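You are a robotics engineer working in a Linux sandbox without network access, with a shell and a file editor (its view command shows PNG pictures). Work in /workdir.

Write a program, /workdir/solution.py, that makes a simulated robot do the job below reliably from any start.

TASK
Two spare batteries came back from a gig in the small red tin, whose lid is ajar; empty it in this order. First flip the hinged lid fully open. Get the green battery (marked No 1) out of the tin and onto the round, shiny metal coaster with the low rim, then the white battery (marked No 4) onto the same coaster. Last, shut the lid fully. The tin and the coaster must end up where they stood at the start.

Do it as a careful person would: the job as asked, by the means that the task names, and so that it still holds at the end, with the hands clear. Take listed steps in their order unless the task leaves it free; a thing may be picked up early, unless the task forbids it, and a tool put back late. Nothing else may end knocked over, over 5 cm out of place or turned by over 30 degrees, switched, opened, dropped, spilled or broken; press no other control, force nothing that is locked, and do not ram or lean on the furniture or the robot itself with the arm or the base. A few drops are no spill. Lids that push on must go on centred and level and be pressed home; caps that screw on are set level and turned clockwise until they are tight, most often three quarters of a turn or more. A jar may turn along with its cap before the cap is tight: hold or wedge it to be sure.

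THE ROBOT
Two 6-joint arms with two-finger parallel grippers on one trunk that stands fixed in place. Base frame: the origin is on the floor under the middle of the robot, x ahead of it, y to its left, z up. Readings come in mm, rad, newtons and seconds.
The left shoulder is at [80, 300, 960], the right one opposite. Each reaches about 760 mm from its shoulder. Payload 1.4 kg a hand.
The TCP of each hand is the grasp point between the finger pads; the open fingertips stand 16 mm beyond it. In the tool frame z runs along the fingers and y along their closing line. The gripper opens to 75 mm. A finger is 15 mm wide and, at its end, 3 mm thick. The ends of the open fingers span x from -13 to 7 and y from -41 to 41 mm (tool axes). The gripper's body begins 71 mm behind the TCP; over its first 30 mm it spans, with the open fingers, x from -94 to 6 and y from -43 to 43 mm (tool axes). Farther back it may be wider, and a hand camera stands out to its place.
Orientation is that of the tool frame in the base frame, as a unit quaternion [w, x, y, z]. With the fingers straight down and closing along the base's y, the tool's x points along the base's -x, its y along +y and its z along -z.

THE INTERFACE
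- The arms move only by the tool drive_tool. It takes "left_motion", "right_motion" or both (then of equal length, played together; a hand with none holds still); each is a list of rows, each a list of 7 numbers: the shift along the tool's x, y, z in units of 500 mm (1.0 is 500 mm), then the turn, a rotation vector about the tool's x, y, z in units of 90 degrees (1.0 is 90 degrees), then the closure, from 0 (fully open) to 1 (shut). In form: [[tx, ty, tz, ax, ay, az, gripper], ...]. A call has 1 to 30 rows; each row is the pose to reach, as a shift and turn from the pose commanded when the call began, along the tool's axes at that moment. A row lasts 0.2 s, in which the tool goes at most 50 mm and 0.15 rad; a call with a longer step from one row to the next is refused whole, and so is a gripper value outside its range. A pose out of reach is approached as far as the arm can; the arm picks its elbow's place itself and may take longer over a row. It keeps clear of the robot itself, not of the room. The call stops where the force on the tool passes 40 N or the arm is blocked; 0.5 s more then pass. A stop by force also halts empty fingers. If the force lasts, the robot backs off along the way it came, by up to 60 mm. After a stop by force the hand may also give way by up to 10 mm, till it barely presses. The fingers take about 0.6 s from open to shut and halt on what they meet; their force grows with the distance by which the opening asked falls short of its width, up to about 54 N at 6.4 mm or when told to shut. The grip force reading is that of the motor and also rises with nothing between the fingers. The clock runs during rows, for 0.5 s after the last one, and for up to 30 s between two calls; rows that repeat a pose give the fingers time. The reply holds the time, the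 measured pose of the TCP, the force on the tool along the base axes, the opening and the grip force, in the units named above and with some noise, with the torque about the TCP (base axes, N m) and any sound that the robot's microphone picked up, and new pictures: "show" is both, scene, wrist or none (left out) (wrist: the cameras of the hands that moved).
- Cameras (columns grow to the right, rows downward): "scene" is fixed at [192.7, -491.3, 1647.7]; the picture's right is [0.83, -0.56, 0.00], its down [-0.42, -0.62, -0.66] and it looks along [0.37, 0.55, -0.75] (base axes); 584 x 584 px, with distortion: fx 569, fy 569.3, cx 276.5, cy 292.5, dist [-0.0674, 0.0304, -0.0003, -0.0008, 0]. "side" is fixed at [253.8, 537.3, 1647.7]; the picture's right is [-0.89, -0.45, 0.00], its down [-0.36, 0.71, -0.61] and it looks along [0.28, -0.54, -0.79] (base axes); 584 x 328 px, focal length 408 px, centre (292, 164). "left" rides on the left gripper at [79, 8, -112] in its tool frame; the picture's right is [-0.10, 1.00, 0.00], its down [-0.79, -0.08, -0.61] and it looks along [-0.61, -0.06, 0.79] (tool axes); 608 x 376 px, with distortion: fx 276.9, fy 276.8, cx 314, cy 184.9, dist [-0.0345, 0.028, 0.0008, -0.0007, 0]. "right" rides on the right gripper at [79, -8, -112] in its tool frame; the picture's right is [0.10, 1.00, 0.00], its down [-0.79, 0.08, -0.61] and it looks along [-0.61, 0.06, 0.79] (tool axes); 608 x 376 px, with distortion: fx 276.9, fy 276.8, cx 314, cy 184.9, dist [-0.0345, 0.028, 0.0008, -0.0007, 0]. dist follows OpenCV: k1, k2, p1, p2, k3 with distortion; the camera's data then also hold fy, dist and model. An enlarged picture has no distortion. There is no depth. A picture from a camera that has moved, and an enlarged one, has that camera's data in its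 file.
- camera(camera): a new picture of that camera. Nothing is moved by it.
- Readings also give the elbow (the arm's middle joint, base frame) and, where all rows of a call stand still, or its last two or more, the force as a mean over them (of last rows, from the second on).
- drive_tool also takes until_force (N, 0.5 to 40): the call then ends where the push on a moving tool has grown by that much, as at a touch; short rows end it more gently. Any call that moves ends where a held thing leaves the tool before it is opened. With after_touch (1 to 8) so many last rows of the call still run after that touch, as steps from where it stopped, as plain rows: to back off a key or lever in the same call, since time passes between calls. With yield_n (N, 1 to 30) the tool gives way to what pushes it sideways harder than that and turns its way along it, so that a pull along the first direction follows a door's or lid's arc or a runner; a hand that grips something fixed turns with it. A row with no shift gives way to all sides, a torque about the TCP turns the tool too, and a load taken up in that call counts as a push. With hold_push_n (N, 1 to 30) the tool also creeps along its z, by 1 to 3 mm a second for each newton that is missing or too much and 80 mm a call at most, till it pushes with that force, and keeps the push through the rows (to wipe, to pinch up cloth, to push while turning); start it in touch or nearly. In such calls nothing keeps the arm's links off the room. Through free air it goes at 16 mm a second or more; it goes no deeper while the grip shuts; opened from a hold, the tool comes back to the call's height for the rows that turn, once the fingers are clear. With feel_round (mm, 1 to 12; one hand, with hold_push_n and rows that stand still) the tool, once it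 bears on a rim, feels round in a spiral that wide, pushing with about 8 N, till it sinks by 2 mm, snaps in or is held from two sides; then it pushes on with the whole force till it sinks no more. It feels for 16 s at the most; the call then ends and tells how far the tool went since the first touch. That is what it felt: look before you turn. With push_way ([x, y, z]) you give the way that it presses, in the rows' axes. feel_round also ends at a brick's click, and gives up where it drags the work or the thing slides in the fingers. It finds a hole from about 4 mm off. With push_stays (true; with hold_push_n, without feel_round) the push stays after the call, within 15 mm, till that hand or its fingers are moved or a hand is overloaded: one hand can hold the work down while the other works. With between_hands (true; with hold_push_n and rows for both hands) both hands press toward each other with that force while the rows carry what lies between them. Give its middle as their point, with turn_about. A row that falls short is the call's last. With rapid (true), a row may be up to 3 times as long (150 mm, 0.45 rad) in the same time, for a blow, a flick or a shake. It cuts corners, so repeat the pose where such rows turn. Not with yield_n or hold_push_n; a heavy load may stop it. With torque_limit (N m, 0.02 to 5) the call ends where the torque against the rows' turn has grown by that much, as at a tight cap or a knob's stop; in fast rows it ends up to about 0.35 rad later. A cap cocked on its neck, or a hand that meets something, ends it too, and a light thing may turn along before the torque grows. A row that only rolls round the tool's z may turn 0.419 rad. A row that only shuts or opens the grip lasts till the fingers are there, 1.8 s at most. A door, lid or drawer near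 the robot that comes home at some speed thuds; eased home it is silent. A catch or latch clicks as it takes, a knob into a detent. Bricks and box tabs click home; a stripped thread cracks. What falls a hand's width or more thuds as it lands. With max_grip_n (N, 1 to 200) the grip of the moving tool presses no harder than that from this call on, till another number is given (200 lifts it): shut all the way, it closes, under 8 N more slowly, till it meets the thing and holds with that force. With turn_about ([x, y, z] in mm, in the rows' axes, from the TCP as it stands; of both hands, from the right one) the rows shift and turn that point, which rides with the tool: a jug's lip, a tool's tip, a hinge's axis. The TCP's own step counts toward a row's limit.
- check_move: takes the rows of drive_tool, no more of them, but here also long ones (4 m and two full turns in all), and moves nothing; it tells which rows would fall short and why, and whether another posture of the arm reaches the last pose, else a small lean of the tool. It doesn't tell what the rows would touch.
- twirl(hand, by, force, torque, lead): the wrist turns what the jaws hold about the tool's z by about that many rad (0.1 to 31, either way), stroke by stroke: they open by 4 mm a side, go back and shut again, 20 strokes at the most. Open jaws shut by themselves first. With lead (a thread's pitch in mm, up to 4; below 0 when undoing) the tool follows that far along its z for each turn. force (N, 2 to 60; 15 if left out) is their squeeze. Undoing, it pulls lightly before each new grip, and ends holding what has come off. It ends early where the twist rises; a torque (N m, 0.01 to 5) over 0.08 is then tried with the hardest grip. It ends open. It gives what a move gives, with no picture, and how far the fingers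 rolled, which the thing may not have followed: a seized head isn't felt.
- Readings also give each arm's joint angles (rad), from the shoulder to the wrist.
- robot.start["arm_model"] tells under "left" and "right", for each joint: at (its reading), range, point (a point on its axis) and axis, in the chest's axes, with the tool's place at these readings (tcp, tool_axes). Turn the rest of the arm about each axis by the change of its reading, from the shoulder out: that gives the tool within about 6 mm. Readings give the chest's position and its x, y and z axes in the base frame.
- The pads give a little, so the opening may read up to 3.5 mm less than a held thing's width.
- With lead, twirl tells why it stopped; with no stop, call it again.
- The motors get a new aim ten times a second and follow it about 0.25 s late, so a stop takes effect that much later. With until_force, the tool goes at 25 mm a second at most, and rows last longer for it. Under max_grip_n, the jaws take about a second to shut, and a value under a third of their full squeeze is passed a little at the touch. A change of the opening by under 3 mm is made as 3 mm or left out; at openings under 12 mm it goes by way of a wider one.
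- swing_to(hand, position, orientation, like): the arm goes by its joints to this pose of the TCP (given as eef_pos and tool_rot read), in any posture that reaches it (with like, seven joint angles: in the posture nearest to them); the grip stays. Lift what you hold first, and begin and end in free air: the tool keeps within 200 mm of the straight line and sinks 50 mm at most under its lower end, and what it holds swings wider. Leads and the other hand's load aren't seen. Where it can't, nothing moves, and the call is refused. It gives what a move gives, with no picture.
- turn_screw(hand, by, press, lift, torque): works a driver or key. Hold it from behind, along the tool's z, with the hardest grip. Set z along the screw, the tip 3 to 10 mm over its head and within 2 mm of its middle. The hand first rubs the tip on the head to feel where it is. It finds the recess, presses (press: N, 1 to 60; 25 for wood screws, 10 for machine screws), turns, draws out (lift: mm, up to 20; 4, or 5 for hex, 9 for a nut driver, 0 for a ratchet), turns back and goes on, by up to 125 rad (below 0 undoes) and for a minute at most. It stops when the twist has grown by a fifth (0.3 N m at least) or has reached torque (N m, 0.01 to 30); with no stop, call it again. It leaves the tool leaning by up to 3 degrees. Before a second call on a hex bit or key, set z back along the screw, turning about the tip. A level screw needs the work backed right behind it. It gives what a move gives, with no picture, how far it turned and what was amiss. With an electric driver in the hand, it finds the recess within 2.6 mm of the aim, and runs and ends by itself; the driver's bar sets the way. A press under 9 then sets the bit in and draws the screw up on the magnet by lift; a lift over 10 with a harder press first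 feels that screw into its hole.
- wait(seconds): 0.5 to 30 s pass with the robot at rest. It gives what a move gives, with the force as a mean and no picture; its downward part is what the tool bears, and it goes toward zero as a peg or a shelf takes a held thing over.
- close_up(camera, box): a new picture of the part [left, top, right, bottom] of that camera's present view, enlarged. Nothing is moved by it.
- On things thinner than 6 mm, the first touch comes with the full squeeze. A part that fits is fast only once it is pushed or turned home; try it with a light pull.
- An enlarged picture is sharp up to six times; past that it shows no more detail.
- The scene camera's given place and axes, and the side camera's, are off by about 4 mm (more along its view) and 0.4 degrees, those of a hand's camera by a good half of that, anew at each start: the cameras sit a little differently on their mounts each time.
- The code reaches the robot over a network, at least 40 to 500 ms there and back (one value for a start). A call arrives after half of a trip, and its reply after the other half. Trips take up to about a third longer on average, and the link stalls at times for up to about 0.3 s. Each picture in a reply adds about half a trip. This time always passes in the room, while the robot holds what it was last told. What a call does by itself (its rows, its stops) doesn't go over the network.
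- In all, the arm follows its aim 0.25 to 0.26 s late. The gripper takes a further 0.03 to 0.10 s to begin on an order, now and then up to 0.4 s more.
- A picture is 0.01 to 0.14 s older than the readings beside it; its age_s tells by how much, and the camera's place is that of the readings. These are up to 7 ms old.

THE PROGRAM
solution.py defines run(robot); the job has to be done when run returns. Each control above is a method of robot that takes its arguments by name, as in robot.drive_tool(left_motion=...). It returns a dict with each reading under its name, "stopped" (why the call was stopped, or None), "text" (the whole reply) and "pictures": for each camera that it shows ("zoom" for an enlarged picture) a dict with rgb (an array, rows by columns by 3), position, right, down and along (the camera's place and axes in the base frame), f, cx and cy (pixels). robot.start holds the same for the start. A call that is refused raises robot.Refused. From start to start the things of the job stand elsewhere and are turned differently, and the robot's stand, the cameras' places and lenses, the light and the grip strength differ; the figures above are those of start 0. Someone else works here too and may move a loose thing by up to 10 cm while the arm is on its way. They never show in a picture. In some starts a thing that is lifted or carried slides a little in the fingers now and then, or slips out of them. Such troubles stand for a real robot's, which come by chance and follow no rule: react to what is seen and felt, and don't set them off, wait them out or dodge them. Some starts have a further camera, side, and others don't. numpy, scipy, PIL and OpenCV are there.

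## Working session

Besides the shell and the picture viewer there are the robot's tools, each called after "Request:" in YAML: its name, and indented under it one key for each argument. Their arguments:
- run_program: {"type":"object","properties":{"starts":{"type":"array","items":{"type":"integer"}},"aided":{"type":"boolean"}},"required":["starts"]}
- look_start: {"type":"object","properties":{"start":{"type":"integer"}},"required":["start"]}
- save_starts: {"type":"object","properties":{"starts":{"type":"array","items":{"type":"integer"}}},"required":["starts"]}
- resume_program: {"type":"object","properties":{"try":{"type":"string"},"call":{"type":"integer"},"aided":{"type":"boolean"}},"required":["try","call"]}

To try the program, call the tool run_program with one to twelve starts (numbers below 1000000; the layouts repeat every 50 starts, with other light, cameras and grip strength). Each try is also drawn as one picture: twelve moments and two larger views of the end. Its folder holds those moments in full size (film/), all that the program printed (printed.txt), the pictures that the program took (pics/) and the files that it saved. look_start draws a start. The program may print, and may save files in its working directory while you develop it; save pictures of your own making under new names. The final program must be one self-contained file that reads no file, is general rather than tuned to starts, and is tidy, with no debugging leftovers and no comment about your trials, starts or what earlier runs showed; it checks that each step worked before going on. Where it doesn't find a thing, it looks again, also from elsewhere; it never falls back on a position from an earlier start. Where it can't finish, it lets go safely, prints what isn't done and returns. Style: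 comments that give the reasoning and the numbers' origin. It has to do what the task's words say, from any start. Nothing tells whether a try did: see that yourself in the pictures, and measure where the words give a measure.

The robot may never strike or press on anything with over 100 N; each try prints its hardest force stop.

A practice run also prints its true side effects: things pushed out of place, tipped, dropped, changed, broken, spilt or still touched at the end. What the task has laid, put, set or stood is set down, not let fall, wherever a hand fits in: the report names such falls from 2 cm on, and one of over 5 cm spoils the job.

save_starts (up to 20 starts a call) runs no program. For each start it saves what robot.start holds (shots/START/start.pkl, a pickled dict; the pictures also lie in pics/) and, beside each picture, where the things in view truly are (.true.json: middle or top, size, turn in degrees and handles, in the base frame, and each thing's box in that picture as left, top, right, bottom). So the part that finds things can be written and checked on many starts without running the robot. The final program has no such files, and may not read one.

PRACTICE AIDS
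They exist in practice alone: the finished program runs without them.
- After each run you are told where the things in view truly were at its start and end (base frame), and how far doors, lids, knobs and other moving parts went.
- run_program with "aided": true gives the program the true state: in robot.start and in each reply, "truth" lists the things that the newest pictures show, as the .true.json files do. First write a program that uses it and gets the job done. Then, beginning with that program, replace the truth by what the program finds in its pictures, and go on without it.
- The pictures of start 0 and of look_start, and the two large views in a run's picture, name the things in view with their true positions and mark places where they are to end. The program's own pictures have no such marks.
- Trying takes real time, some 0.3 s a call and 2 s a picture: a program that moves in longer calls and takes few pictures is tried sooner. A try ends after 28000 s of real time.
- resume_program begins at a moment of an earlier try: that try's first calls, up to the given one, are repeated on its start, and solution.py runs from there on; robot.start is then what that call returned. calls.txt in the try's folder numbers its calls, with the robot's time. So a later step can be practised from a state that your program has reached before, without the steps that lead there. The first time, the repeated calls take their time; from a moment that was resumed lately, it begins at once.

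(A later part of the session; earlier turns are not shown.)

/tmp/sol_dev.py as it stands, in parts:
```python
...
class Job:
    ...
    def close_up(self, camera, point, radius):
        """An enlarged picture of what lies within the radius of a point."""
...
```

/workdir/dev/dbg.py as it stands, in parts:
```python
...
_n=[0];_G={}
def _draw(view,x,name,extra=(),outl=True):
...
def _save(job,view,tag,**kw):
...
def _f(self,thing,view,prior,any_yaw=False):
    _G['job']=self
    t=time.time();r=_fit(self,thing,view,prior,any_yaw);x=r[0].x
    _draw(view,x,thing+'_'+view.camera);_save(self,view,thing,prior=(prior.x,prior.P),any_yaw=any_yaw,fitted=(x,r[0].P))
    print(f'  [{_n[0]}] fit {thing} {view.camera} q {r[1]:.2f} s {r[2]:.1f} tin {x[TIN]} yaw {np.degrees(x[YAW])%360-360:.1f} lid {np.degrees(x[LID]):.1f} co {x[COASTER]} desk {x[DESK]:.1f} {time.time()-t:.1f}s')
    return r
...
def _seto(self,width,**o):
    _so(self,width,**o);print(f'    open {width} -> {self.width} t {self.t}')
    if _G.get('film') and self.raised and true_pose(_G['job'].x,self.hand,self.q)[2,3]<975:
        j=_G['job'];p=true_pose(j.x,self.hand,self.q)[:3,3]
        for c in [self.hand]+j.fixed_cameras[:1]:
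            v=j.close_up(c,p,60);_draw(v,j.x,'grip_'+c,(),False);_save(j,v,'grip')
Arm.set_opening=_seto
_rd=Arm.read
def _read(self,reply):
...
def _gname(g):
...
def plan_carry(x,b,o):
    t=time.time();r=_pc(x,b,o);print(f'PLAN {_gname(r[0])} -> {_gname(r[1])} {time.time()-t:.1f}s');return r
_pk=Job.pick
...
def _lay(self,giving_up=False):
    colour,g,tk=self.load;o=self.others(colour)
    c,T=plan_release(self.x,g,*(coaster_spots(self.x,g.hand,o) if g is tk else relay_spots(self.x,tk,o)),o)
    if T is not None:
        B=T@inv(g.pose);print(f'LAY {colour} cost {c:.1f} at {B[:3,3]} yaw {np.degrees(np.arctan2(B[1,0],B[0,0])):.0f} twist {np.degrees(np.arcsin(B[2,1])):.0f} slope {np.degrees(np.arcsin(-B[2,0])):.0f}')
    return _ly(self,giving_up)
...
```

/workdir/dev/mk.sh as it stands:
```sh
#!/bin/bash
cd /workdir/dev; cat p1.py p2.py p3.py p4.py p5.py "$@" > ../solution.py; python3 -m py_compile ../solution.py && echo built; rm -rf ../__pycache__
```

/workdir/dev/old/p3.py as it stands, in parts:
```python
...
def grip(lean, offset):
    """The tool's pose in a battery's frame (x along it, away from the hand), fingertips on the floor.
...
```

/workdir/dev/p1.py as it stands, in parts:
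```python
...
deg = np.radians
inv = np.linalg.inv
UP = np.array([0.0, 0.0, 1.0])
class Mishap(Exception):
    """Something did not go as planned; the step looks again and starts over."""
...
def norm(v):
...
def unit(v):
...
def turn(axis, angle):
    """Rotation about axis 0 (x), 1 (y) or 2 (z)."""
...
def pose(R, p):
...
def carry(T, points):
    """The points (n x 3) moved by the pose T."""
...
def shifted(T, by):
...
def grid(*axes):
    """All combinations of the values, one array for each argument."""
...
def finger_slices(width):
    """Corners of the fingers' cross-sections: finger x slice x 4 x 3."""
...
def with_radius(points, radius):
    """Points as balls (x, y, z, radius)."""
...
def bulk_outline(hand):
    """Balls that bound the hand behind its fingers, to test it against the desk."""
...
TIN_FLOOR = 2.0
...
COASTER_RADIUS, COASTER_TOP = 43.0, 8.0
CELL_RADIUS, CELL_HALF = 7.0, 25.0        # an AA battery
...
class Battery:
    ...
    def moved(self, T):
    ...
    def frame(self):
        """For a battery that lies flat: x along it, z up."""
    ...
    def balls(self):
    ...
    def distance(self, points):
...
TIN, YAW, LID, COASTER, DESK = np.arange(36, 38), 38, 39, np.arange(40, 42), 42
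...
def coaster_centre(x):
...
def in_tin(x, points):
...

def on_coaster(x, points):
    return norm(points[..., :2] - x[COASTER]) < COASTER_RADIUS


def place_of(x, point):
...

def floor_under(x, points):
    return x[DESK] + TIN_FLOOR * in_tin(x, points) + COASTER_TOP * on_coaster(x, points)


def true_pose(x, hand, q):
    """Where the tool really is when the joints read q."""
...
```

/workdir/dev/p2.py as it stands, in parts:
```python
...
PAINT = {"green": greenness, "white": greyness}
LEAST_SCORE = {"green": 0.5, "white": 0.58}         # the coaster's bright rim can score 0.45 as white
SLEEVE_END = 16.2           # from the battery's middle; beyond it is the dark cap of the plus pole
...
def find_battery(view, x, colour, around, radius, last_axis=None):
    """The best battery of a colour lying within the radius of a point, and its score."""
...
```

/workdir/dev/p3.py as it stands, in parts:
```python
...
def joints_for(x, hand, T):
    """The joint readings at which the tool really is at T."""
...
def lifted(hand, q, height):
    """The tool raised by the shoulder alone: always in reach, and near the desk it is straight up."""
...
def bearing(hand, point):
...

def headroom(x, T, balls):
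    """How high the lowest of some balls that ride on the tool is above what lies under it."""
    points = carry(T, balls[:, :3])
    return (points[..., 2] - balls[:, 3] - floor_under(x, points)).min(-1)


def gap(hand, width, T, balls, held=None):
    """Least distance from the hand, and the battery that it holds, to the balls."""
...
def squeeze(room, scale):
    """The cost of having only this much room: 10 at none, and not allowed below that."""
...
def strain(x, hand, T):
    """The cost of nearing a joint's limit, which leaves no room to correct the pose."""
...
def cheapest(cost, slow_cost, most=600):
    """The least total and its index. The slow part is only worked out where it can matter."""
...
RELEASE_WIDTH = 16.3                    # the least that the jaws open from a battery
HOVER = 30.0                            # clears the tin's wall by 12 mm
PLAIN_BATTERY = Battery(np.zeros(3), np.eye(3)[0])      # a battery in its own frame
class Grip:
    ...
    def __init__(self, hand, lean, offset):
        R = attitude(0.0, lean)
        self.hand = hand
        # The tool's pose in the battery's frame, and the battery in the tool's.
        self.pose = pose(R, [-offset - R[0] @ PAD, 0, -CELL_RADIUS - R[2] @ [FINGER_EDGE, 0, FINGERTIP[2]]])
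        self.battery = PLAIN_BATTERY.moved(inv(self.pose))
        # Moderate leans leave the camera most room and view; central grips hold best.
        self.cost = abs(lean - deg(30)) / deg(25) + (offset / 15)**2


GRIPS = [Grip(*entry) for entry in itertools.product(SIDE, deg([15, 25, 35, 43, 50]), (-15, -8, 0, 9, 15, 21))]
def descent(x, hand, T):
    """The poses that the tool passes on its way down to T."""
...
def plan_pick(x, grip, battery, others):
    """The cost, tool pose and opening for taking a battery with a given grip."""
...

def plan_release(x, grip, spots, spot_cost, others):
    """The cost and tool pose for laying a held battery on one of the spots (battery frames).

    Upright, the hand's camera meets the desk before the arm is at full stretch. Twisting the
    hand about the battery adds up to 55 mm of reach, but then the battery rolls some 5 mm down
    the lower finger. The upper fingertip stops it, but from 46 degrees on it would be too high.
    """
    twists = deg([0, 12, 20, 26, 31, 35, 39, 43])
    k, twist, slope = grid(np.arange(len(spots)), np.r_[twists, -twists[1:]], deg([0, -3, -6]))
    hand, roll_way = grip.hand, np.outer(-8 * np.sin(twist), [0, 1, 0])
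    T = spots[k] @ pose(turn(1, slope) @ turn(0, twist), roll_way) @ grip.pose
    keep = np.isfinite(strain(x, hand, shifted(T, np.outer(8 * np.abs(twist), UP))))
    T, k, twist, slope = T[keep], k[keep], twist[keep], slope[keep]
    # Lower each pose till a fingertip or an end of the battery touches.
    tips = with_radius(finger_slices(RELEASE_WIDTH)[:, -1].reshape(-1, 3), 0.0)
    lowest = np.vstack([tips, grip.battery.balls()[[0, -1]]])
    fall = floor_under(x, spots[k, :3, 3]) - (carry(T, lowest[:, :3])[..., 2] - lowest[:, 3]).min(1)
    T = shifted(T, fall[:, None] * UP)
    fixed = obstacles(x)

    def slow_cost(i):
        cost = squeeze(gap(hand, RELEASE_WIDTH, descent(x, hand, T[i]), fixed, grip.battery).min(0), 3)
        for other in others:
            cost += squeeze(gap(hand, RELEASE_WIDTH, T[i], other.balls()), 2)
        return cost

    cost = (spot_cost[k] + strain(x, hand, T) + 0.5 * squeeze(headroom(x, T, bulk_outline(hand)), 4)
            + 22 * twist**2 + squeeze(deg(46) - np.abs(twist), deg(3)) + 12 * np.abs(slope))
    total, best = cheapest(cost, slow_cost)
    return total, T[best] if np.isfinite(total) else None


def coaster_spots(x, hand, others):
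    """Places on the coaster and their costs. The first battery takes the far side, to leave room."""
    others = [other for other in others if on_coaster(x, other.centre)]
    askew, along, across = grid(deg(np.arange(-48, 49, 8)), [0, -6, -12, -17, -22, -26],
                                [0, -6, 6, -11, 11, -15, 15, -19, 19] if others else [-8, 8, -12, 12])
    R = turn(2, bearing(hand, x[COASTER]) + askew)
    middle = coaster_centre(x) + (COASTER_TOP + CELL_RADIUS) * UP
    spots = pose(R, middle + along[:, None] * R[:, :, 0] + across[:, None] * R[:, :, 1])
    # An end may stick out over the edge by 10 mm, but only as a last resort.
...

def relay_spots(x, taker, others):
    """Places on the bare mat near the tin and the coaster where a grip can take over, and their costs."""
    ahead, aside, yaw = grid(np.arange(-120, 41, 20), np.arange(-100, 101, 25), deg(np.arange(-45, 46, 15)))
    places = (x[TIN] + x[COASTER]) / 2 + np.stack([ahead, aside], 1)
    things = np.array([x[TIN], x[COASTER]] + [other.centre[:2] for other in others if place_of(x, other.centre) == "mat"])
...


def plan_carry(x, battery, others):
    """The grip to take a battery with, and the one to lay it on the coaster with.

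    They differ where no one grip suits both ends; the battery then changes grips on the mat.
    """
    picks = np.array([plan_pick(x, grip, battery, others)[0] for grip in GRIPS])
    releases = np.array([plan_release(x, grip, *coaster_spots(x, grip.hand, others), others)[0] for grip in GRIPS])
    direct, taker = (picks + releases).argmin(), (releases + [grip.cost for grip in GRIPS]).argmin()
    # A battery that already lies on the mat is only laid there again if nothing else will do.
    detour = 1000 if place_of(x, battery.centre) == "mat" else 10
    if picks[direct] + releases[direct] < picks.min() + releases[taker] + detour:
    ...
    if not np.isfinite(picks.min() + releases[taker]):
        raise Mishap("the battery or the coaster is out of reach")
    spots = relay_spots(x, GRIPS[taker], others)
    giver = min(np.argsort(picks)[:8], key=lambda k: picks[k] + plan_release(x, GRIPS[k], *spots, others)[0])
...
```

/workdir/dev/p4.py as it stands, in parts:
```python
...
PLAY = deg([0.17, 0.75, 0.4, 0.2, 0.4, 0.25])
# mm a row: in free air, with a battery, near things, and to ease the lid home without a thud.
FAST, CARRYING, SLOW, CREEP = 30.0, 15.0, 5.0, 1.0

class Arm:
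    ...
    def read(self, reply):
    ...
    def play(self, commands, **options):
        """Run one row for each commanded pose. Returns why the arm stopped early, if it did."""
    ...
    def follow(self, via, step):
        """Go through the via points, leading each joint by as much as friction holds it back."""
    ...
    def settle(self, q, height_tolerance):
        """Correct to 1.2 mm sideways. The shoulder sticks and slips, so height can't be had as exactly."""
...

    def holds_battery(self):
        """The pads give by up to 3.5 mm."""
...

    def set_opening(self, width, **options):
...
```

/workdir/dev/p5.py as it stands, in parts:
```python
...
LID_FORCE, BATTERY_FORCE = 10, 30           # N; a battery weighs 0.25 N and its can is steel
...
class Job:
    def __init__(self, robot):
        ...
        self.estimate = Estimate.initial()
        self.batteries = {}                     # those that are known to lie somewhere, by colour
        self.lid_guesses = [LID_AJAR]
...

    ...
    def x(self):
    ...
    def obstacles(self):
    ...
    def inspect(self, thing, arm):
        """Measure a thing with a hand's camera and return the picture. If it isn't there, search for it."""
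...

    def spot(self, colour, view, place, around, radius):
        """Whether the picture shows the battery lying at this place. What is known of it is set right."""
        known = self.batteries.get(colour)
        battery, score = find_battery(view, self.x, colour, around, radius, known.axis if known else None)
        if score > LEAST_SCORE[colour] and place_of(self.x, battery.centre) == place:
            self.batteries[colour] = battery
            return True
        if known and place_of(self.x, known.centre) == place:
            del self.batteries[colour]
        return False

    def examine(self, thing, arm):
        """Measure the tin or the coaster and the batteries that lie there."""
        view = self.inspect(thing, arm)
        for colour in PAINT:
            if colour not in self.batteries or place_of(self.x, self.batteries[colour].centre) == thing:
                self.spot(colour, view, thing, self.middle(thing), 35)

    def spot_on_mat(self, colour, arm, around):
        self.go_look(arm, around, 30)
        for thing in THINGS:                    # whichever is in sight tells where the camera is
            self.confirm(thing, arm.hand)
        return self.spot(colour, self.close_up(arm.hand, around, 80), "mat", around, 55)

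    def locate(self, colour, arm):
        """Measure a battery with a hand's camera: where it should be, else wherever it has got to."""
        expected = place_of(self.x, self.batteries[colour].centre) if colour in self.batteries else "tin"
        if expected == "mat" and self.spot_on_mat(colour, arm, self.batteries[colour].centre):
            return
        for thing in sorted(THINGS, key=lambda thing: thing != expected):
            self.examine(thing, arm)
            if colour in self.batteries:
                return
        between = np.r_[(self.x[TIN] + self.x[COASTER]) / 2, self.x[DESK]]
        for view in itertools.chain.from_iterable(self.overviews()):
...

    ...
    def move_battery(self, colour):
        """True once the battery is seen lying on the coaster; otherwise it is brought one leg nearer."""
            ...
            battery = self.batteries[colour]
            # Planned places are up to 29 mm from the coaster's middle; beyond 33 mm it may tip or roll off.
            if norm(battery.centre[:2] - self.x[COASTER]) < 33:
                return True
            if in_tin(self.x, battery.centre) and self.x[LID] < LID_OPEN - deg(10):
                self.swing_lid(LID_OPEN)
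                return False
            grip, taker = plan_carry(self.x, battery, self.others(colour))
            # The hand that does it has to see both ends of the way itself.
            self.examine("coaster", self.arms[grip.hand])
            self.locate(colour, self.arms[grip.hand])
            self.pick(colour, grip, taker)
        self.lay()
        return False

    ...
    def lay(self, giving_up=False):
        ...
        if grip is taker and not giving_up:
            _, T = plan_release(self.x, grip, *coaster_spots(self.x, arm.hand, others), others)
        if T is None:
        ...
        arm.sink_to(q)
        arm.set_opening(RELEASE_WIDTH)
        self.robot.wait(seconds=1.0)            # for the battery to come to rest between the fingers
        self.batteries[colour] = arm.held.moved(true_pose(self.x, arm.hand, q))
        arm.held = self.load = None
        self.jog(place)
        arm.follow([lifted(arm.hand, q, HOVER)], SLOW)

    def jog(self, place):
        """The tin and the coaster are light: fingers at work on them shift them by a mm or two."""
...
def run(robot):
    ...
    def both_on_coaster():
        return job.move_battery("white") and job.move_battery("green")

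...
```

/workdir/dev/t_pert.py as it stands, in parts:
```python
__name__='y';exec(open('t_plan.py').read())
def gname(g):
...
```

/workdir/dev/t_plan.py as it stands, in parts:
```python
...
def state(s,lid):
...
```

```bash
cd /workdir/dev; mkdir -p old/v2; cp p?.py dbg.py old/v2/; python3 - <<'E'
def sub(f,a,b):
    s=open(f).read();assert s.count(a)==1,(f,a,s.count(a));open(f,'w').write(s.replace(a,b))
sub('p1.py','''def on_coaster(x, points):
    return norm(points[..., :2] - x[COASTER]) < COASTER_RADIUS
''','''def on_coaster(x, points, margin=0.0):
    return norm(points[..., :2] - x[COASTER]) < COASTER_RADIUS + margin
''')
sub('p1.py','''def floor_under(x, points):
    return x[DESK] + TIN_FLOOR * in_tin(x, points) + COASTER_TOP * on_coaster(x, points)''','''def floor_under(x, points, margin=0.0):
    return x[DESK] + TIN_FLOOR * in_tin(x, points) + COASTER_TOP * on_coaster(x, points, margin)''')
sub('p2.py','''LEAST_SCORE = {"green": 0.5, "white": 0.58}         # the coaster's bright rim can score 0.45 as white''',
'''LEAST_SCORE = {"green": 0.4, "white": 0.55}         # the coaster's bright rim can score 0.45 as white''')
sub('p3.py','''def headroom(x, T, balls):
    """How high the lowest of some balls that ride on the tool is above what lies under it."""
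    points = carry(T, balls[:, :3])
    return (points[..., 2] - balls[:, 3] - floor_under(x, points)).min(-1)''','''def headroom(x, T, balls, margin=0.0):
    """How high the lowest of some balls that ride on the tool is above what lies under it."""
    points = carry(T, balls[:, :3])
    return (points[..., 2] - balls[:, 3] - floor_under(x, points, margin)).min(-1)''')
s=open('p3.py').read()
a=s.index('def plan_release');b=s.index('def relay_spots')
s=s[:a]+'''def plan_release(x, grip, spots, spot_cost, others):
    """The cost and tool pose for laying a held battery on one of the spots (battery frames).

    Upright, the hand's camera meets the desk before the arm is at full stretch. Twisting the
    hand about the battery adds up to 70 mm of reach, but then the lower fingertip props the
    battery up, and let go it rolls till the upper fingertip stops it. Beyond about 35 degrees
    that one is too high, unless the fingers stay outside the coaster's edge and can go lower.
    """
    twists = deg([0, 12, 20, 26, 31, 35, 40, 45, 50])
    k, twist, slope = grid(np.arange(len(spots)), np.r_[twists, -twists[1:]], deg([0, -3, -6]))
    hand, T = grip.hand, spots[k] @ pose(turn(1, slope) @ turn(0, twist), np.zeros(3)) @ grip.pose
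    keep = np.isfinite(strain(x, hand, T))
    T, k, twist, slope = T[keep], k[keep], twist[keep], slope[keep]
    # The ends of the fingers; the coaster's edge may be 2.5 mm nearer to them than it seems.
    ends = finger_slices(RELEASE_WIDTH)[:, -1]
    tips = np.linspace(ends[:, :2], ends[:, 2:], 6, axis=1).reshape(2, -1, 3)
    resting = -headroom(x, T, grip.battery.balls())
    propped = np.maximum(-headroom(x, T, with_radius(tips.reshape(-1, 3), 0.0), 2.5) - resting, 0)
    roll_way = (propped * np.tan(twist))[:, None] * spots[k, :3, 1]
    T = shifted(T, (resting + propped)[:, None] * UP - roll_way)
    upper_tip = np.maximum(*(carry(T, tip)[..., 2].min(1) for tip in tips)) - floor_under(x, spots[k, :3, 3])
    fixed = obstacles(x)

    def slow_cost(i):
        cost = squeeze(gap(hand, RELEASE_WIDTH, descent(x, hand, T[i]), fixed, grip.battery).min(0), 3)
        for other in others:
            cost += squeeze(gap(hand, RELEASE_WIDTH, T[i], other.balls()), 2)
        return cost

    cost = (spot_cost[k] + strain(x, hand, T) + 0.5 * squeeze(headroom(x, T, bulk_outline(hand)), 4)
            + 6 * twist**2 + 0.7 * propped + squeeze(2 * CELL_RADIUS - 2 - upper_tip, 1.5) + 18 * np.abs(slope))
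    total, best = cheapest(cost, slow_cost)
    return total, T[best] if np.isfinite(total) else None


def coaster_spots(x, hand, others):
    """Places on the coaster and their costs. The first battery takes the far side, to leave room."""
    others = [other for other in others if on_coaster(x, other.centre)]
    askew, along, across = grid(deg(np.arange(-48, 49, 8)), [0, -6, -12, -17, -26, -29, -32],
                                [0, -6, 6, -11, 11, -15, 15, -19, 19] if others else [-8, 8, -12, 12])
    R = turn(2, bearing(hand, x[COASTER]) + askew)
    middle = coaster_centre(x) + (COASTER_TOP + CELL_RADIUS) * UP
    spots = pose(R, middle + along[:, None] * R[:, :, 0] + across[:, None] * R[:, :, 1])
    # An end that sticks out over the edge takes a push afterwards. The middle must be well inside, or it would tip.
    cost = (np.minimum(0.25 * squeeze(COASTER_RADIUS - np.hypot(CELL_HALF - along, across), 4), 3.0)
            + squeeze(COASTER_RADIUS - 6 - np.hypot(along, across), 2.5))
    if others:
        lane = np.outer(np.linspace(4 - CELL_HALF, CELL_HALF + 10, 15), [1, 0, 0])      # with room for that push
        apart = others[0].distance(carry(spots, lane)).min(1) - CELL_RADIUS
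        cost += (across / 18)**2 + squeeze(apart - 3, 3)
    else:
        cost += (12 - np.abs(across)) / 3 + np.where(across * askew > 0, np.inf, 0)
    return spots[np.isfinite(cost)], cost[np.isfinite(cost)]


'''+s[b:]
s=s.replace('''    They differ where no one grip suits both ends; the battery then changes grips on the mat.
''','''    They differ where no one grip suits both ends; the battery then changes grips on the mat.
    Both are None where it can't be done.
''').replace('''        raise Mishap("the battery or the coaster is out of reach")
''','''        return None, None
''')
s=s.replace('''        self.battery = PLAIN_BATTERY.moved(inv(self.pose))
''','''        self.battery = PLAIN_BATTERY.moved(inv(self.pose))
        # How far the fingers reach forward past the battery's near end.
        self.overlap = CELL_HALF + carry(self.pose, finger_slices(0.0)[0, -1])[:, 0].max()
''')
open('p3.py','w').write(s)

s=open('p5.py').read()
a=s.index('    def spot(self');b=s.index('    def spot_on_mat')
s=s[:a]+'''    def spot(self, colour, view, place, around, radius):
        """Whether the picture shows the battery lying at this place. If so, it is noted there."""
        known = self.batteries.get(colour)
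        battery, score = find_battery(view, self.x, colour, around, radius, known.axis if known else None)
        if not battery or place_of(self.x, battery.centre) != place:
            return False
        # Finding it where it was left takes less proof than finding it elsewhere.
        if score < LEAST_SCORE[colour] - (0.1 if known and norm(battery.centre - known.centre) < 8 else 0):
            return False
        self.batteries[colour] = battery
        return True

    def last_place(self, colour):
        return place_of(self.x, self.batteries[colour].centre) if colour in self.batteries else "tin"

    def examine(self, thing, arm, wanted=None):
        """Measure the tin or the coaster and the batteries that lie there. Returns their colours."""
        view = self.inspect(thing, arm)
        colours = [colour for colour in PAINT if colour == wanted or self.last_place(colour) == thing]
        return [colour for colour in colours if self.spot(colour, view, thing, self.middle(thing), 35)]

'''+s[b:]
open('p5.py','w').write(s)
sub('p5.py','''        expected = place_of(self.x, self.batteries[colour].centre) if colour in self.batteries else "tin"
''','''        expected = self.last_place(colour)
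''')
sub('p5.py','''            self.examine(thing, arm)
            if colour in self.batteries:
                return
''','''            if colour in self.examine(thing, arm, colour):
                return
''')
sub('p5.py','''        self.batteries = {}                     # those that are known to lie somewhere, by colour''','''        self.batteries = {}                     # where each colour was last seen or laid''')
sub('p5.py','''            # Planned places are up to 29 mm from the coaster's middle; beyond 33 mm it may tip or roll off.
            if norm(battery.centre[:2] - self.x[COASTER]) < 33:
                return True
''','''            if on_coaster(self.x, battery.centre, -10.0):       # nearer to the edge it may tip or roll off
                return True
''')
sub('p5.py','''            grip, taker = plan_carry(self.x, battery, self.others(colour))
''','''            grip, taker = plan_carry(self.x, battery, self.others(colour))
            if not grip:
                if on_coaster(self.x, battery.centre):
                    return True
                raise Mishap(f"the {colour} battery or the coaster is out of reach")
''')
sub('p5.py','''        arm.set_opening(RELEASE_WIDTH)
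        self.robot.wait(seconds=1.0)            # for the battery to come to rest between the fingers
        self.batteries[colour] = arm.held.moved(true_pose(self.x, arm.hand, q))
        arm.held = self.load = None
        self.jog(place)
        arm.follow([lifted(arm.hand, q, HOVER)], SLOW)
''','''        arm.relax()
        arm.set_opening(RELEASE_WIDTH)
        self.robot.wait(seconds=1.0)            # for the battery to come to rest between the fingers
        self.batteries[colour] = arm.held.moved(true_pose(self.x, arm.hand, q))
        arm.held = self.load = None
        if place == "coaster":
            q = self.push_in(colour, grip, q)
        self.jog(place)
        arm.follow([lifted(arm.hand, q, HOVER)], SLOW)

    def push_in(self, colour, grip, q):
        """Where the battery just let go sticks out over the coaster's edge, slide it in by its end.

        It doesn't roll that way, and the shut fingers need reach no further than they did in
        holding it. Takes and returns the joint readings that the arm is to be at.
        """
        arm = self.arms[grip.hand]
        T = true_pose(self.x, arm.hand, q)
        laid = grip.battery.moved(T)
        sticks_out = norm((laid.centre - CELL_HALF * laid.axis)[:2] - self.x[COASTER]) - COASTER_RADIUS
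        if sticks_out < 2:
            return q
        way, push = laid.frame()[:3, 0], min(sticks_out + 5, grip.overlap)
        behind, pushed, clear = (joints_for(self.x, arm.hand, shifted(T, (by - grip.overlap) * way))
                                 for by in (-6, push, push - 6))
        arm.follow([behind], GENTLE)
        arm.set_opening(0.0, max_grip_n=LID_FORCE)
        arm.settle(behind, 3.0)
        self.batteries[colour] = self.batteries[colour].moved(pose(np.eye(3), push * way))
        arm.follow([pushed], GENTLE)
        arm.follow([clear], GENTLE)
        return clear
''')
sub('p5.py','''        return job.move_battery("white") and job.move_battery("green")''','''        return job.move_battery("green") and job.move_battery("white")''')
sub('p4.py','''# mm a row: in free air, with a battery, near things, and to ease the lid home without a thud.
FAST, CARRYING, SLOW, CREEP = 30.0, 15.0, 5.0, 1.0''','''# mm a row: in free air, with a battery, near things, and where a jolt would set a battery rolling.
FAST, CARRYING, SLOW, GENTLE = 30.0, 15.0, 5.0, 2.0''')
sub('p4.py','''    def holds_battery(self):''','''    def relax(self):
        """Stop pressing. Friction then keeps the arm where it is when what it rests on gives way."""
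        self.play([self.reading])

    def holds_battery(self):''')
sub('p5.py','CREEP','GENTLE')
sub('dbg.py',"print(f'PLAN {_gname(r[0])} -> {_gname(r[1])} {time.time()-t:.1f}s');return r","print(f'PLAN {_gname(r[0])} -> {_gname(r[1])} {time.time()-t:.1f}s' if r[0] else 'NO PLAN');return r")
E
cat > t_carry.py <<'E'
__name__='x';exec(open('t_plan.py').read())
def gname(g):
    k=GRIPS.index(g)%30;return g.hand[0],(15,25,35,43,50)[k//6],(-15,-8,0,9,15,21)[k%6]
def describe(x,b,oth,depth=0):
    t=time.time()
    g,tk=plan_carry(x,b,oth)
    if not g:return 'NONE',None
    pc,T,w=plan_pick(x,g,b,oth)
    rc,U=plan_release(x,g,*(coaster_spots(x,g.hand,oth) if g is tk else relay_spots(x,tk,oth)),oth)
    if U is None:return 'NOREL',None
    nb=g.battery.moved(U);B=U@inv(g.pose)
    fall=nb.centre[2]-floor_under(x,nb.centre)-7;nb.centre[2]-=fall;nb.axis=unit(nb.axis*[1,1,0])
    nb.centre+=fall*np.tan(np.arcsin(B[2,1]))*unit(np.cross(UP,nb.axis))
    if not on_coaster(x,nb.centre) and depth<2:
        o2,nb2=describe(x,nb,oth,depth+1);return f'{"%s%d/%d"%gname(g)} p{pc:.0f} →'+o2,nb2
    o=f'{"%s%d/%d"%gname(g)} p{pc:.0f} r{rc:.1f} tw {np.degrees(np.arcsin(B[2,1])):.0f} sl {np.degrees(np.arcsin(-B[2,0])):.0f} fall {fall:.1f} R {norm(nb.centre[:2]-x[COASTER]):.0f}'
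    so=norm((nb.centre-25*nb.axis)[:2]-x[COASTER])-43
    if so>2:nb.centre+=min(so+5,g.overlap)*nb.axis;o+=f'>{norm(nb.centre[:2]-x[COASTER]):.0f}'
    return o+f' {time.time()-t:.1f}s',nb
if __name__=='x':
  for s in map(int,sys.argv[1:]) if sys.argv[1:] else range(50):
    x,(g,w)=state(s,114)
    o,ng=describe(x,g,[w]);o2=describe(x,w,[ng])[0] if ng else ''
    print(s,x[COASTER].round().astype(int),'|',o,'||',o2,flush=True)
E
python3 t_carry.py 0 1 2 3 7 10 12 21 23 26 35 44 46 48 49 11 13 18 25 32 34 40 41 45 4 5 6 14 28
```

```text
0 [734 -16] | l43/-8 p8 →r50/21 p5 r6.8 tw -31 sl 0 fall 0.0 R 31>20 1.0s || l43/0 p3 →r43/21 p3 r8.7 tw -35 sl -3 fall 0.7 R 30>19 1.1s
1 [777 -55] | l43/0 p8 →r50/21 p5 r10.9 tw -40 sl -3 fall 1.6 R 32>20 0.7s || l43/0 p3 →r50/21 p5 r9.6 tw -40 sl -0 fall 0.0 R 30>20 0.8s
2 [760  -3] | l43/-8 p8 →r50/21 p5 r11.5 tw -40 sl -3 fall 1.6 R 32>20 1.0s || l43/0 p3 →r50/21 p5 r10.0 tw -45 sl 0 fall 0.0 R 30>20 1.5s
3 [745 -70] | r50/-8 p13 r13.8 tw -26 sl -6 fall 3.2 R 32>17 1.3s || r50/-8 p8 r12.3 tw -31 sl -6 fall 3.8 R 19 1.2s
7 [737 -31] | l43/-8 p8 →r50/21 p5 r6.6 tw -31 sl 0 fall 0.0 R 31>20 2.0s || l43/0 p3 →r43/21 p3 r8.5 tw -35 sl -3 fall 0.7 R 30>19 2.2s
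10 [ 775 -147] | r50/-8 p13 →r50/21 p5 r6.8 tw -31 sl 0 fall 0.0 R 31>20 1.1s || r50/-8 p8 r14.6 tw -26 sl -6 fall 3.2 R 30>18 1.5s
12 [752  -3] | l43/-8 p8 →r50/21 p5 r10.2 tw -35 sl -3 fall 0.8 R 32>20 1.5s || l43/0 p3 →r50/21 p5 r8.8 tw -40 sl -0 fall 0.0 R 30>20 1.4s
21 [ 780 -126] | r50/-8 p13 →r50/21 p5 r7.8 tw -35 sl 0 fall 0.0 R 31>20 0.9s || r50/-8 p8 r17.2 tw -31 sl -6 fall 3.8 R 32>21 1.2s
23 [ 779 -122] | r50/-8 p13 →r50/21 p5 r7.8 tw -35 sl 0 fall 0.0 R 31>20 1.1s || r50/-8 p8 r17.2 tw -31 sl -6 fall 3.8 R 32>21 1.4s
26 [ 780 -130] | r50/-8 p13 →r50/21 p5 r7.6 tw -35 sl 0 fall 0.0 R 31>20 1.1s || r50/-8 p8 r17.0 tw -31 sl -6 fall 3.8 R 32>21 1.4s
35 [764  -7] | l43/0 p8 →r50/21 p5 r12.0 tw -45 sl 0 fall 0.0 R 33>21 1.2s || l43/0 p3 →r50/21 p5 r10.5 tw -40 sl -0 fall 0.0 R 32>23 1.4s
44 [734 -53] | l35/0 p6 →r43/21 p3 r7.9 tw -26 sl -6 fall 0.9 R 32>20 2.1s || l35/0 p2 →r43/21 p3 r7.6 tw -35 sl -0 fall 0.0 R 30>20 2.2s
46 [760 -11] | l43/0 p8 →r50/21 p5 r10.9 tw -40 sl -3 fall 1.6 R 32>20 1.3s || l43/0 p3 →r50/21 p5 r9.5 tw -40 sl -0 fall 0.0 R 30>20 1.4s
48 [767   9] | l43/-8 p8 →r50/21 p5 r13.9 tw -45 sl -3 fall 0.7 R 33>21 1.3s || l43/0 p3 →r50/21 p5 r11.7 tw -45 sl 0 fall 0.0 R 32>23 1.4s
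49 [733 -85] | r50/-8 p13 r9.6 tw -26 sl -6 fall 3.2 R 18 2.3s || r50/-8 p8 r9.0 tw -26 sl -6 fall 3.2 R 15 2.0s
11 [681 -46] | l35/0 p6 →r43/15 p2 r3.1 tw 0 sl -6 fall 2.2 R 13 3.6s || l43/0 p3 r11.2 tw -31 sl -6 fall 4.7 R 19 4.2s
13 [703  39] | l43/0 p8 r11.2 tw -20 sl -6 fall 3.4 R 32>17 4.3s || l35/0 p2 →l50/21 p5 r6.4 tw 0 sl 0 fall 0.0 R 30>20 7.6s
18 [679 -73] | r50/-8 p12 r2.1 tw 0 sl 0 fall 0.0 R 17 3.9s || r50/-8 p6 r3.9 tw 0 sl -3 fall 1.1 R 16 3.7s
25 [711 -79] | r50/-8 p12 r6.4 tw 0 sl -3 fall 0.7 R 29>17 3.8s || r50/-8 p6 r8.2 tw -20 sl -3 fall 2.9 R 20 2.9s
32 [ 682 -103] | r50/-8 p12 r1.3 tw 0 sl 0 fall 0.0 R 13 4.4s || r50/-8 p6 r2.9 tw 0 sl 0 fall 0.0 R 20 3.5s
34 [671 -91] | r50/-8 p12 r0.8 tw 0 sl 0 fall 0.0 R 13 4.6s || r50/-8 p6 r2.3 tw 0 sl 0 fall 0.0 R 20 4.2s
40 [703 -99] | r50/-8 p12 r3.8 tw -12 sl -3 fall 1.7 R 17 4.1s || r50/-8 p6 r4.7 tw -12 sl -3 fall 1.7 R 20 3.2s
41 [680  24] | l43/0 p8 r6.5 tw -20 sl -6 fall 3.4 R 18 4.2s || l43/0 p3 r6.1 tw -20 sl -6 fall 3.4 R 15 3.9s
45 [ 676 -101] | r50/-8 p12 r0.8 tw 0 sl 0 fall 0.0 R 13 4.6s || r50/-8 p6 r2.4 tw 0 sl 0 fall 0.0 R 20 3.6s
4 [488 -80] | l35/0 p7 r0.3 tw 0 sl 0 fall 0.0 R 12 8.6s || l43/-8 p3 r1.4 tw 0 sl -0 fall 0.0 R 19 4.5s
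5 [575 -51] | l43/0 p8 r0.7 tw 0 sl -0 fall 0.0 R 13 7.1s || l43/0 p3 r2.2 tw 0 sl -0 fall 0.0 R 16 4.9s
6 [559 -34] | l43/-8 p8 r0.2 tw 0 sl -0 fall 0.0 R 12 7.3s || l43/-8 p3 r1.6 tw 0 sl -0 fall 0.0 R 19 4.5s
14 [448 -48] | l25/0 p6 r0.3 tw 0 sl -0 fall 0.0 R 12 9.3s || l25/0 p1 r1.6 tw 0 sl -0 fall 0.0 R 19 6.1s
28 [461 -78] | l35/0 p6 r0.1 tw 0 sl 0 fall 0.0 R 12 9.8s || l35/0 p2 r1.4 tw 0 sl 0 fall 0.0 R 19 5.6s
```

```bash
cd /workdir/dev; python3 - <<'E'
def sub(f,a,b,n=1):
    s=open(f).read();assert s.count(a)==n,(f,a,s.count(a));open(f,'w').write(s.replace(a,b))
sub('p3.py','def coaster_spots(x, hand, others):','def coaster_spots(x, grip, others):')
sub('p3.py','R = turn(2, bearing(hand, x[COASTER]) + askew)','R = turn(2, bearing(grip.hand, x[COASTER]) + askew)')
sub('p3.py','''    # An end that sticks out over the edge takes a push afterwards. The middle must be well inside, or it would tip.
    cost = (np.minimum(0.25 * squeeze(COASTER_RADIUS - np.hypot(CELL_HALF - along, across), 4), 3.0)
            + squeeze(COASTER_RADIUS - 6 - np.hypot(along, across), 2.5))
''','''    # An end that sticks out over the edge takes a push, for which the fingers have to get behind it.
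    cost = np.minimum(0.25 * squeeze(COASTER_RADIUS + 1 - np.hypot(CELL_HALF - along, across), 4), grip.overlap**2 / 60)
    cost += squeeze(COASTER_RADIUS - 6 - np.hypot(along, across), 2.5)      # or the battery would tip
''')
sub('p3.py','coaster_spots(x, grip.hand, others)','coaster_spots(x, grip, others)')
sub('p3.py','detour = 1000 if place_of(x, battery.centre) == "mat" else 10','detour = 1000 if place_of(x, battery.centre) == "mat" else 6')
sub('p5.py','coaster_spots(self.x, arm.hand, others)','coaster_spots(self.x, grip, others)')
sub('dbg.py','coaster_spots(self.x,g.hand,o)','coaster_spots(self.x,g,o)')
sub('t_carry.py','coaster_spots(x,g.hand,oth)','coaster_spots(x,g,oth)')
E
python3 t_carry.py 0 3 10 21 44 48 49 11 13 18 25 40 41; ./mk.sh dbg.py film.py; cat film.py
```

```text
0 [734 -16] | l43/-8 p8 →r50/21 p5 r6.7 tw -31 sl 0 fall 0.0 R 31>20 2.4s || l43/0 p3 →r43/21 p3 r8.6 tw -35 sl -3 fall 0.7 R 30>19 2.4s
3 [745 -70] | l50/-8 p11 →r50/21 p5 r6.1 tw -26 sl 0 fall 0.0 R 31>20 2.0s || r50/-8 p8 →r43/21 p3 r8.7 tw -26 sl -6 fall 1.3 R 30>19 1.8s
10 [ 775 -147] | r50/-8 p13 →r50/21 p5 r6.7 tw -31 sl 0 fall 0.0 R 31>20 1.5s || r50/-8 p8 →r43/21 p3 r8.6 tw -35 sl -3 fall 0.7 R 30>19 1.4s
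21 [ 780 -126] | r50/-8 p13 →r50/21 p5 r7.6 tw -35 sl 0 fall 0.0 R 31>20 1.2s || r50/-8 p8 →r43/21 p3 r9.6 tw -35 sl -6 fall 1.3 R 30>19 1.2s
44 [734 -53] | l35/0 p6 →r43/21 p3 r7.8 tw -26 sl -6 fall 0.9 R 32>20 3.1s || l35/0 p2 →r43/21 p3 r7.5 tw -35 sl -0 fall 0.0 R 30>20 2.2s
48 [767   9] | l43/-8 p8 →r50/21 p5 r13.7 tw -45 sl -3 fall 0.7 R 33>21 1.3s || l43/0 p3 →r50/21 p5 r11.5 tw -45 sl 0 fall 0.0 R 32>23 1.4s
49 [733 -85] | l50/-8 p11 →r43/21 p3 r6.6 tw -31 sl -0 fall 0.0 R 31>20 2.7s || r50/-8 p8 r9.1 tw -26 sl -3 fall 3.7 R 22 2.2s
11 [681 -46] | l35/0 p6 →r50/9 p3 r1.4 tw 0 sl 0 fall 0.0 R 17 3.6s || l35/0 p2 →r43/15 p2 r4.6 tw 0 sl -6 fall 2.2 R 20 3.3s
13 [703  39] | l35/0 p6 →l50/21 p5 r4.3 tw -12 sl -0 fall 0.1 R 29>18 3.4s || l35/0 p2 →l50/21 p5 r6.2 tw 0 sl 0 fall 0.0 R 30>20 4.8s
18 [679 -73] | l43/-8 p8 →r43/9 p1 r2.6 tw 0 sl -6 fall 2.2 R 13 2.6s || r50/-8 p6 r3.6 tw 0 sl 0 fall 0.0 R 19 2.7s
25 [711 -79] | l43/-8 p8 →r50/9 p3 r3.4 tw 0 sl -3 fall 1.1 R 17 1.9s || l43/0 p3 →r50/21 p5 r3.3 tw 0 sl 0 fall 0.0 R 19 1.9s
40 [703 -99] | l43/-8 p8 →r43/15 p2 r3.3 tw 0 sl -6 fall 2.2 R 17 2.0s || r50/-8 p6 r5.3 tw -12 sl -3 fall 1.7 R 20 2.2s
41 [680  24] | l35/0 p6 →l50/15 p4 r1.5 tw 0 sl 0 fall 0.0 R 17 2.3s || l43/0 p3 r8.3 tw -20 sl -6 fall 3.4 R 19 2.4s
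built
_G['film']=True
```

```bash
cd /workdir/dev; python3 - <<'E'
s=open('dbg.py').read()
s=s.replace("""            v=j.close_up(c,p,60);_draw(v,j.x,'grip_'+c,(),False);_save(j,v,'grip')
""","""            v=j.close_up(c,p,60);_draw(v,j.x,'grip_'+c,(),False);_save(j,v,'grip')
            print(f'  [{_n[0]}] TRUE',[k['centre'] for k in (_G.get('truth') or []) if 'battery' in k['name'] or 'coaster' in k['name']])
""")
open('dbg.py','w').write(s)
E
./mk.sh dbg.py film.py
```

```text
built
```

Request:
run_program:
  starts: [48]
  aided: true

```text
start 48: the program ran to its end; ended at 469 s after 236 calls; force stops 0; side effects: none; picture: runs/019_start48/film.png
truly, at the start (base frame, mm): pick tin lid middle [621.0, 101.0, 971.0], turned to 29.6 degrees (shut 0.0, open 115.0); rechargeable battery middle [608.0, 110.0, 942.0], turned -90.0 degrees; metal coaster middle [767.0, 9.0, 937.0], turned -101.0 degrees; rechargeable battery middle [633.0, 90.0, 942.0], turned -90.0 degrees; clear key middle [620.0, 369.0, 946.0], slid to -0.0 (shut 0.0, open 2.0); keypad full stop key middle [620.0, 388.0, 946.0], slid to -0.0 (shut 0.0, open 2.0); keypad zero key middle [620.0, 416.0, 946.0], slid to -0.0 (shut 0.0, open 2.0); keypad enter key middle [640.0, 369.0, 947.0], slid to -0.0 (shut 0.0, open 2.0); keypad three key middle [640.0, 388.0, 947.0], slid to -0.0 (shut 0.0, open 2.0); keypad equals key middle [661.0, 369.0, 948.0], slid to -0.0 (shut 0.0, open 2.0); keypad one key middle [640.0, 425.0, 947.0], slid to -0.0 (shut 0.0, open 2.0); keypad six key middle [661.0, 388.0, 948.0], slid to -0.0 (shut 0.0, open 2.0); mouse pad middle [685.0, -301.0, 934.0], turned -90.0 degrees; keypad four key middle [661.0, 425.0, 948.0], slid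 to -0.0 (shut 0.0, open 2.0); keypad plus key middle [682.0, 369.0, 950.0], slid to -0.0 (shut 0.0, open 2.0); pick tin middle [620.0, 100.0, 943.0], turned -40.0 degrees
truly, at the end (base frame, mm): pick tin lid middle [618.0, 97.0, 954.0], turned to -0.0 degrees (shut 0.0, open 115.0); rechargeable battery middle [765.0, -17.0, 948.0], turned -49.0 degrees; metal coaster middle [767.0, 9.0, 937.0], turned -101.0 degrees; rechargeable battery middle [747.0, 4.0, 948.0], turned -46.0 degrees; clear key middle [620.0, 369.0, 946.0], slid to -0.0 (shut 0.0, open 2.0); keypad full stop key middle [620.0, 388.0, 946.0], slid to -0.0 (shut 0.0, open 2.0); keypad enter key middle [640.0, 369.0, 947.0], slid to -0.0 (shut 0.0, open 2.0); keypad zero key middle [620.0, 416.0, 946.0], slid to -0.0 (shut 0.0, open 2.0); keypad three key middle [640.0, 388.0, 947.0], slid to -0.0 (shut 0.0, open 2.0); keypad equals key middle [661.0, 369.0, 948.0], slid to -0.0 (shut 0.0, open 2.0); keypad one key middle [640.0, 425.0, 947.0], slid to -0.0 (shut 0.0, open 2.0); keypad six key middle [661.0, 388.0, 948.0], slid to -0.0 (shut 0.0, open 2.0); keypad plus key middle [682.0, 369.0, 950.0], slid to -0.0 (shut 0.0, open 2.0); keypad four key middle [661.0, 425.0, 948.0], slid to -0.0 (shut 0.0, open 2.0); mouse pad middle [685.0, -301.0, 934.0], turned -90.0 degrees; keypad nine key middle [682.0, 388.0, 950.0], slid to -0.0 (shut 0.0, open 2.0)
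truly, parts that move: pick tin lid turns from 0 (shut) to 115 (open) degrees: 29.6 at the start, 0 to 114.7 on the way, -0 at the end; clear key slides from 0 (shut) to 2 (open) mm: -0 at the start, -0 to -0 on the way, -0 at the end; keypad full stop key slides from 0 (shut) to 2 (open) mm: -0 at the start, -0 to -0 on the way, -0 at the end; keypad zero key slides from 0 (shut) to 2 (open) mm: -0 at the start, -0 to -0 on the way, -0 at the end; keypad enter key slides from 0 (shut) to 2 (open) mm: -0 at the start, -0 to -0 on the way, -0 at the end; keypad three key slides from 0 (shut) to 2 (open) mm: -0 at the start, -0 to -0 on the way, -0 at the end; keypad equals key slides from 0 (shut) to 2 (open) mm: -0 at the start, -0 to -0 on the way, -0 at the end; keypad one key slides from 0 (shut) to 2 (open) mm: -0 at the start, -0 to -0 on the way, -0 at the end
 coaster [764.9 -19.8 950.5] yaw 44 true [765. -17. 948.] 0.2s
  [94] white 0.53 coaster [746.4   1.3 950.5] yaw 42 true [747.   4. 948.] 0.4s
    right to [ 672.3  -53.7 1042.7] miss [ 0.4 -1.7  3.7] w 75.1 t 408.0 F [-6.9, -3.7, -2.0]
  [95] fit coaster right q 1.00 s 0.1 tin [619.6  99.2] yaw -40.1 lid 114.1 co [766.5   6.9] desk 935.5 0.0s
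  [96] green 0.63 coaster [764.5 -19.8 950.5] yaw 43 true [765. -17. 948.] 0.2s
  [97] white 0.59 coaster [746.3   1.4 950.5] yaw 42 true [747.   4. 948.] 0.4s
Done: lay the white battery on the coaster
    right to [ 427.5 -300.4 1060. ] miss [-1.  -1.5 -0.6] w 75.1 t 415.8 F [3.2, 0.7, 2.5]
    left to [ 571.2  115.  1050.8] miss [ 1.5 -0.7  0.7] w 74.8 t 421.4 F [-5.0, 2.4, -2.7]
  [98] fit tin left q 0.99 s 1.2 tin [619.9  98.9] yaw -40.0 lid 114.2 co [766.7   6.8] desk 935.5 0.1s
    open 0.0 -> 0.0 t 427.6
    left to [ 615.5  204.3 1018.5] miss [ 0.1  0.3 -0. ] w 0.0 t 435.8 F [-1.8, 0.2, 0.5]
  [99] fit tin left q 0.96 s 1.5 tin [620.  99.] yaw -40.1 lid 114.2 co [766.7   6.8] desk 935.6 0.1s
    left to [642.9 171.4 991.9] miss [ 0.8 -0.5  0.5] w 0.0 t 439.9 F [-7.3, 0.4, -0.5]
    left to [593.5 112.7 975.3] miss [0.7 0.5 2. ] w 0.0 t 446.9 F [4.2, 0.6, -0.6]
TEXT heard: thud
    left to [591.9 110.9 961.8] miss [ 0.   0.5 -3.5] w 0.0 t 449.4 F [1.7, -0.5, 0.4]
    left to [564.2 143.7 994.2] miss [ 0.  -0.3  0.3] w 0.0 t 453.6 F [0.9, -1.5, -1.2]
    left to [ 571.2  143.4 1035.7] miss [-0.8  0.   1. ] w 75.1 t 457.8 F [1.5, 1.4, 1.4]
  [100] fit tin left q 1.00 s 1.1 tin [619.2  96.4] yaw -40.0 lid -0.0 co [766.7   6.8] desk 935.6 0.1s
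Done: shut the lid
    left to [ 655.7   35.9 1037.4] miss [0.6 1.  0. ] w 75.1 t 460.7 F [-7.4, 3.9, -2.2]
  [101] fit coaster left q 0.92 s 1.0 tin [619.   96.4] yaw -40.1 lid -0.1 co [766.8   6.7] desk 935.5 0.1s
  [102] green 0.74 coaster [764.9 -19.4 950.5] yaw 41 true [765. -17. 948.] 0.2s
  [103] white 0.74 coaster [746.2   1.1 950.5] yaw 44 true [747.   4. 948.] 0.4s
    left to [ 656.    35.5 1039. ] miss [-1.4 -0.5 -1.1] w 75.1 t 463.4 F [-1.2, -0.6, 0.2]
  [104] fit coaster left q 0.92 s 0.9 tin [619.   96.4] yaw -40.1 lid -0.1 co [766.8   6.7] desk 935.5 0.1s
  [105] green 0.75 coaster [764.5 -19.1 950.5] yaw 40 true [765. -17. 948.] 0.2s
  [106] white 0.76 coaster [745.9   1.1 950.5] yaw 44 true [747.   4. 948.] 0.4s
Done: see that both batteries still lie on the coaster
    left to [ 427.7  301.  1060. ] miss [-0.1 -2.1 -0.8] w 75.1 t 468.9 F [3.6, -1.3, 3.0]
```

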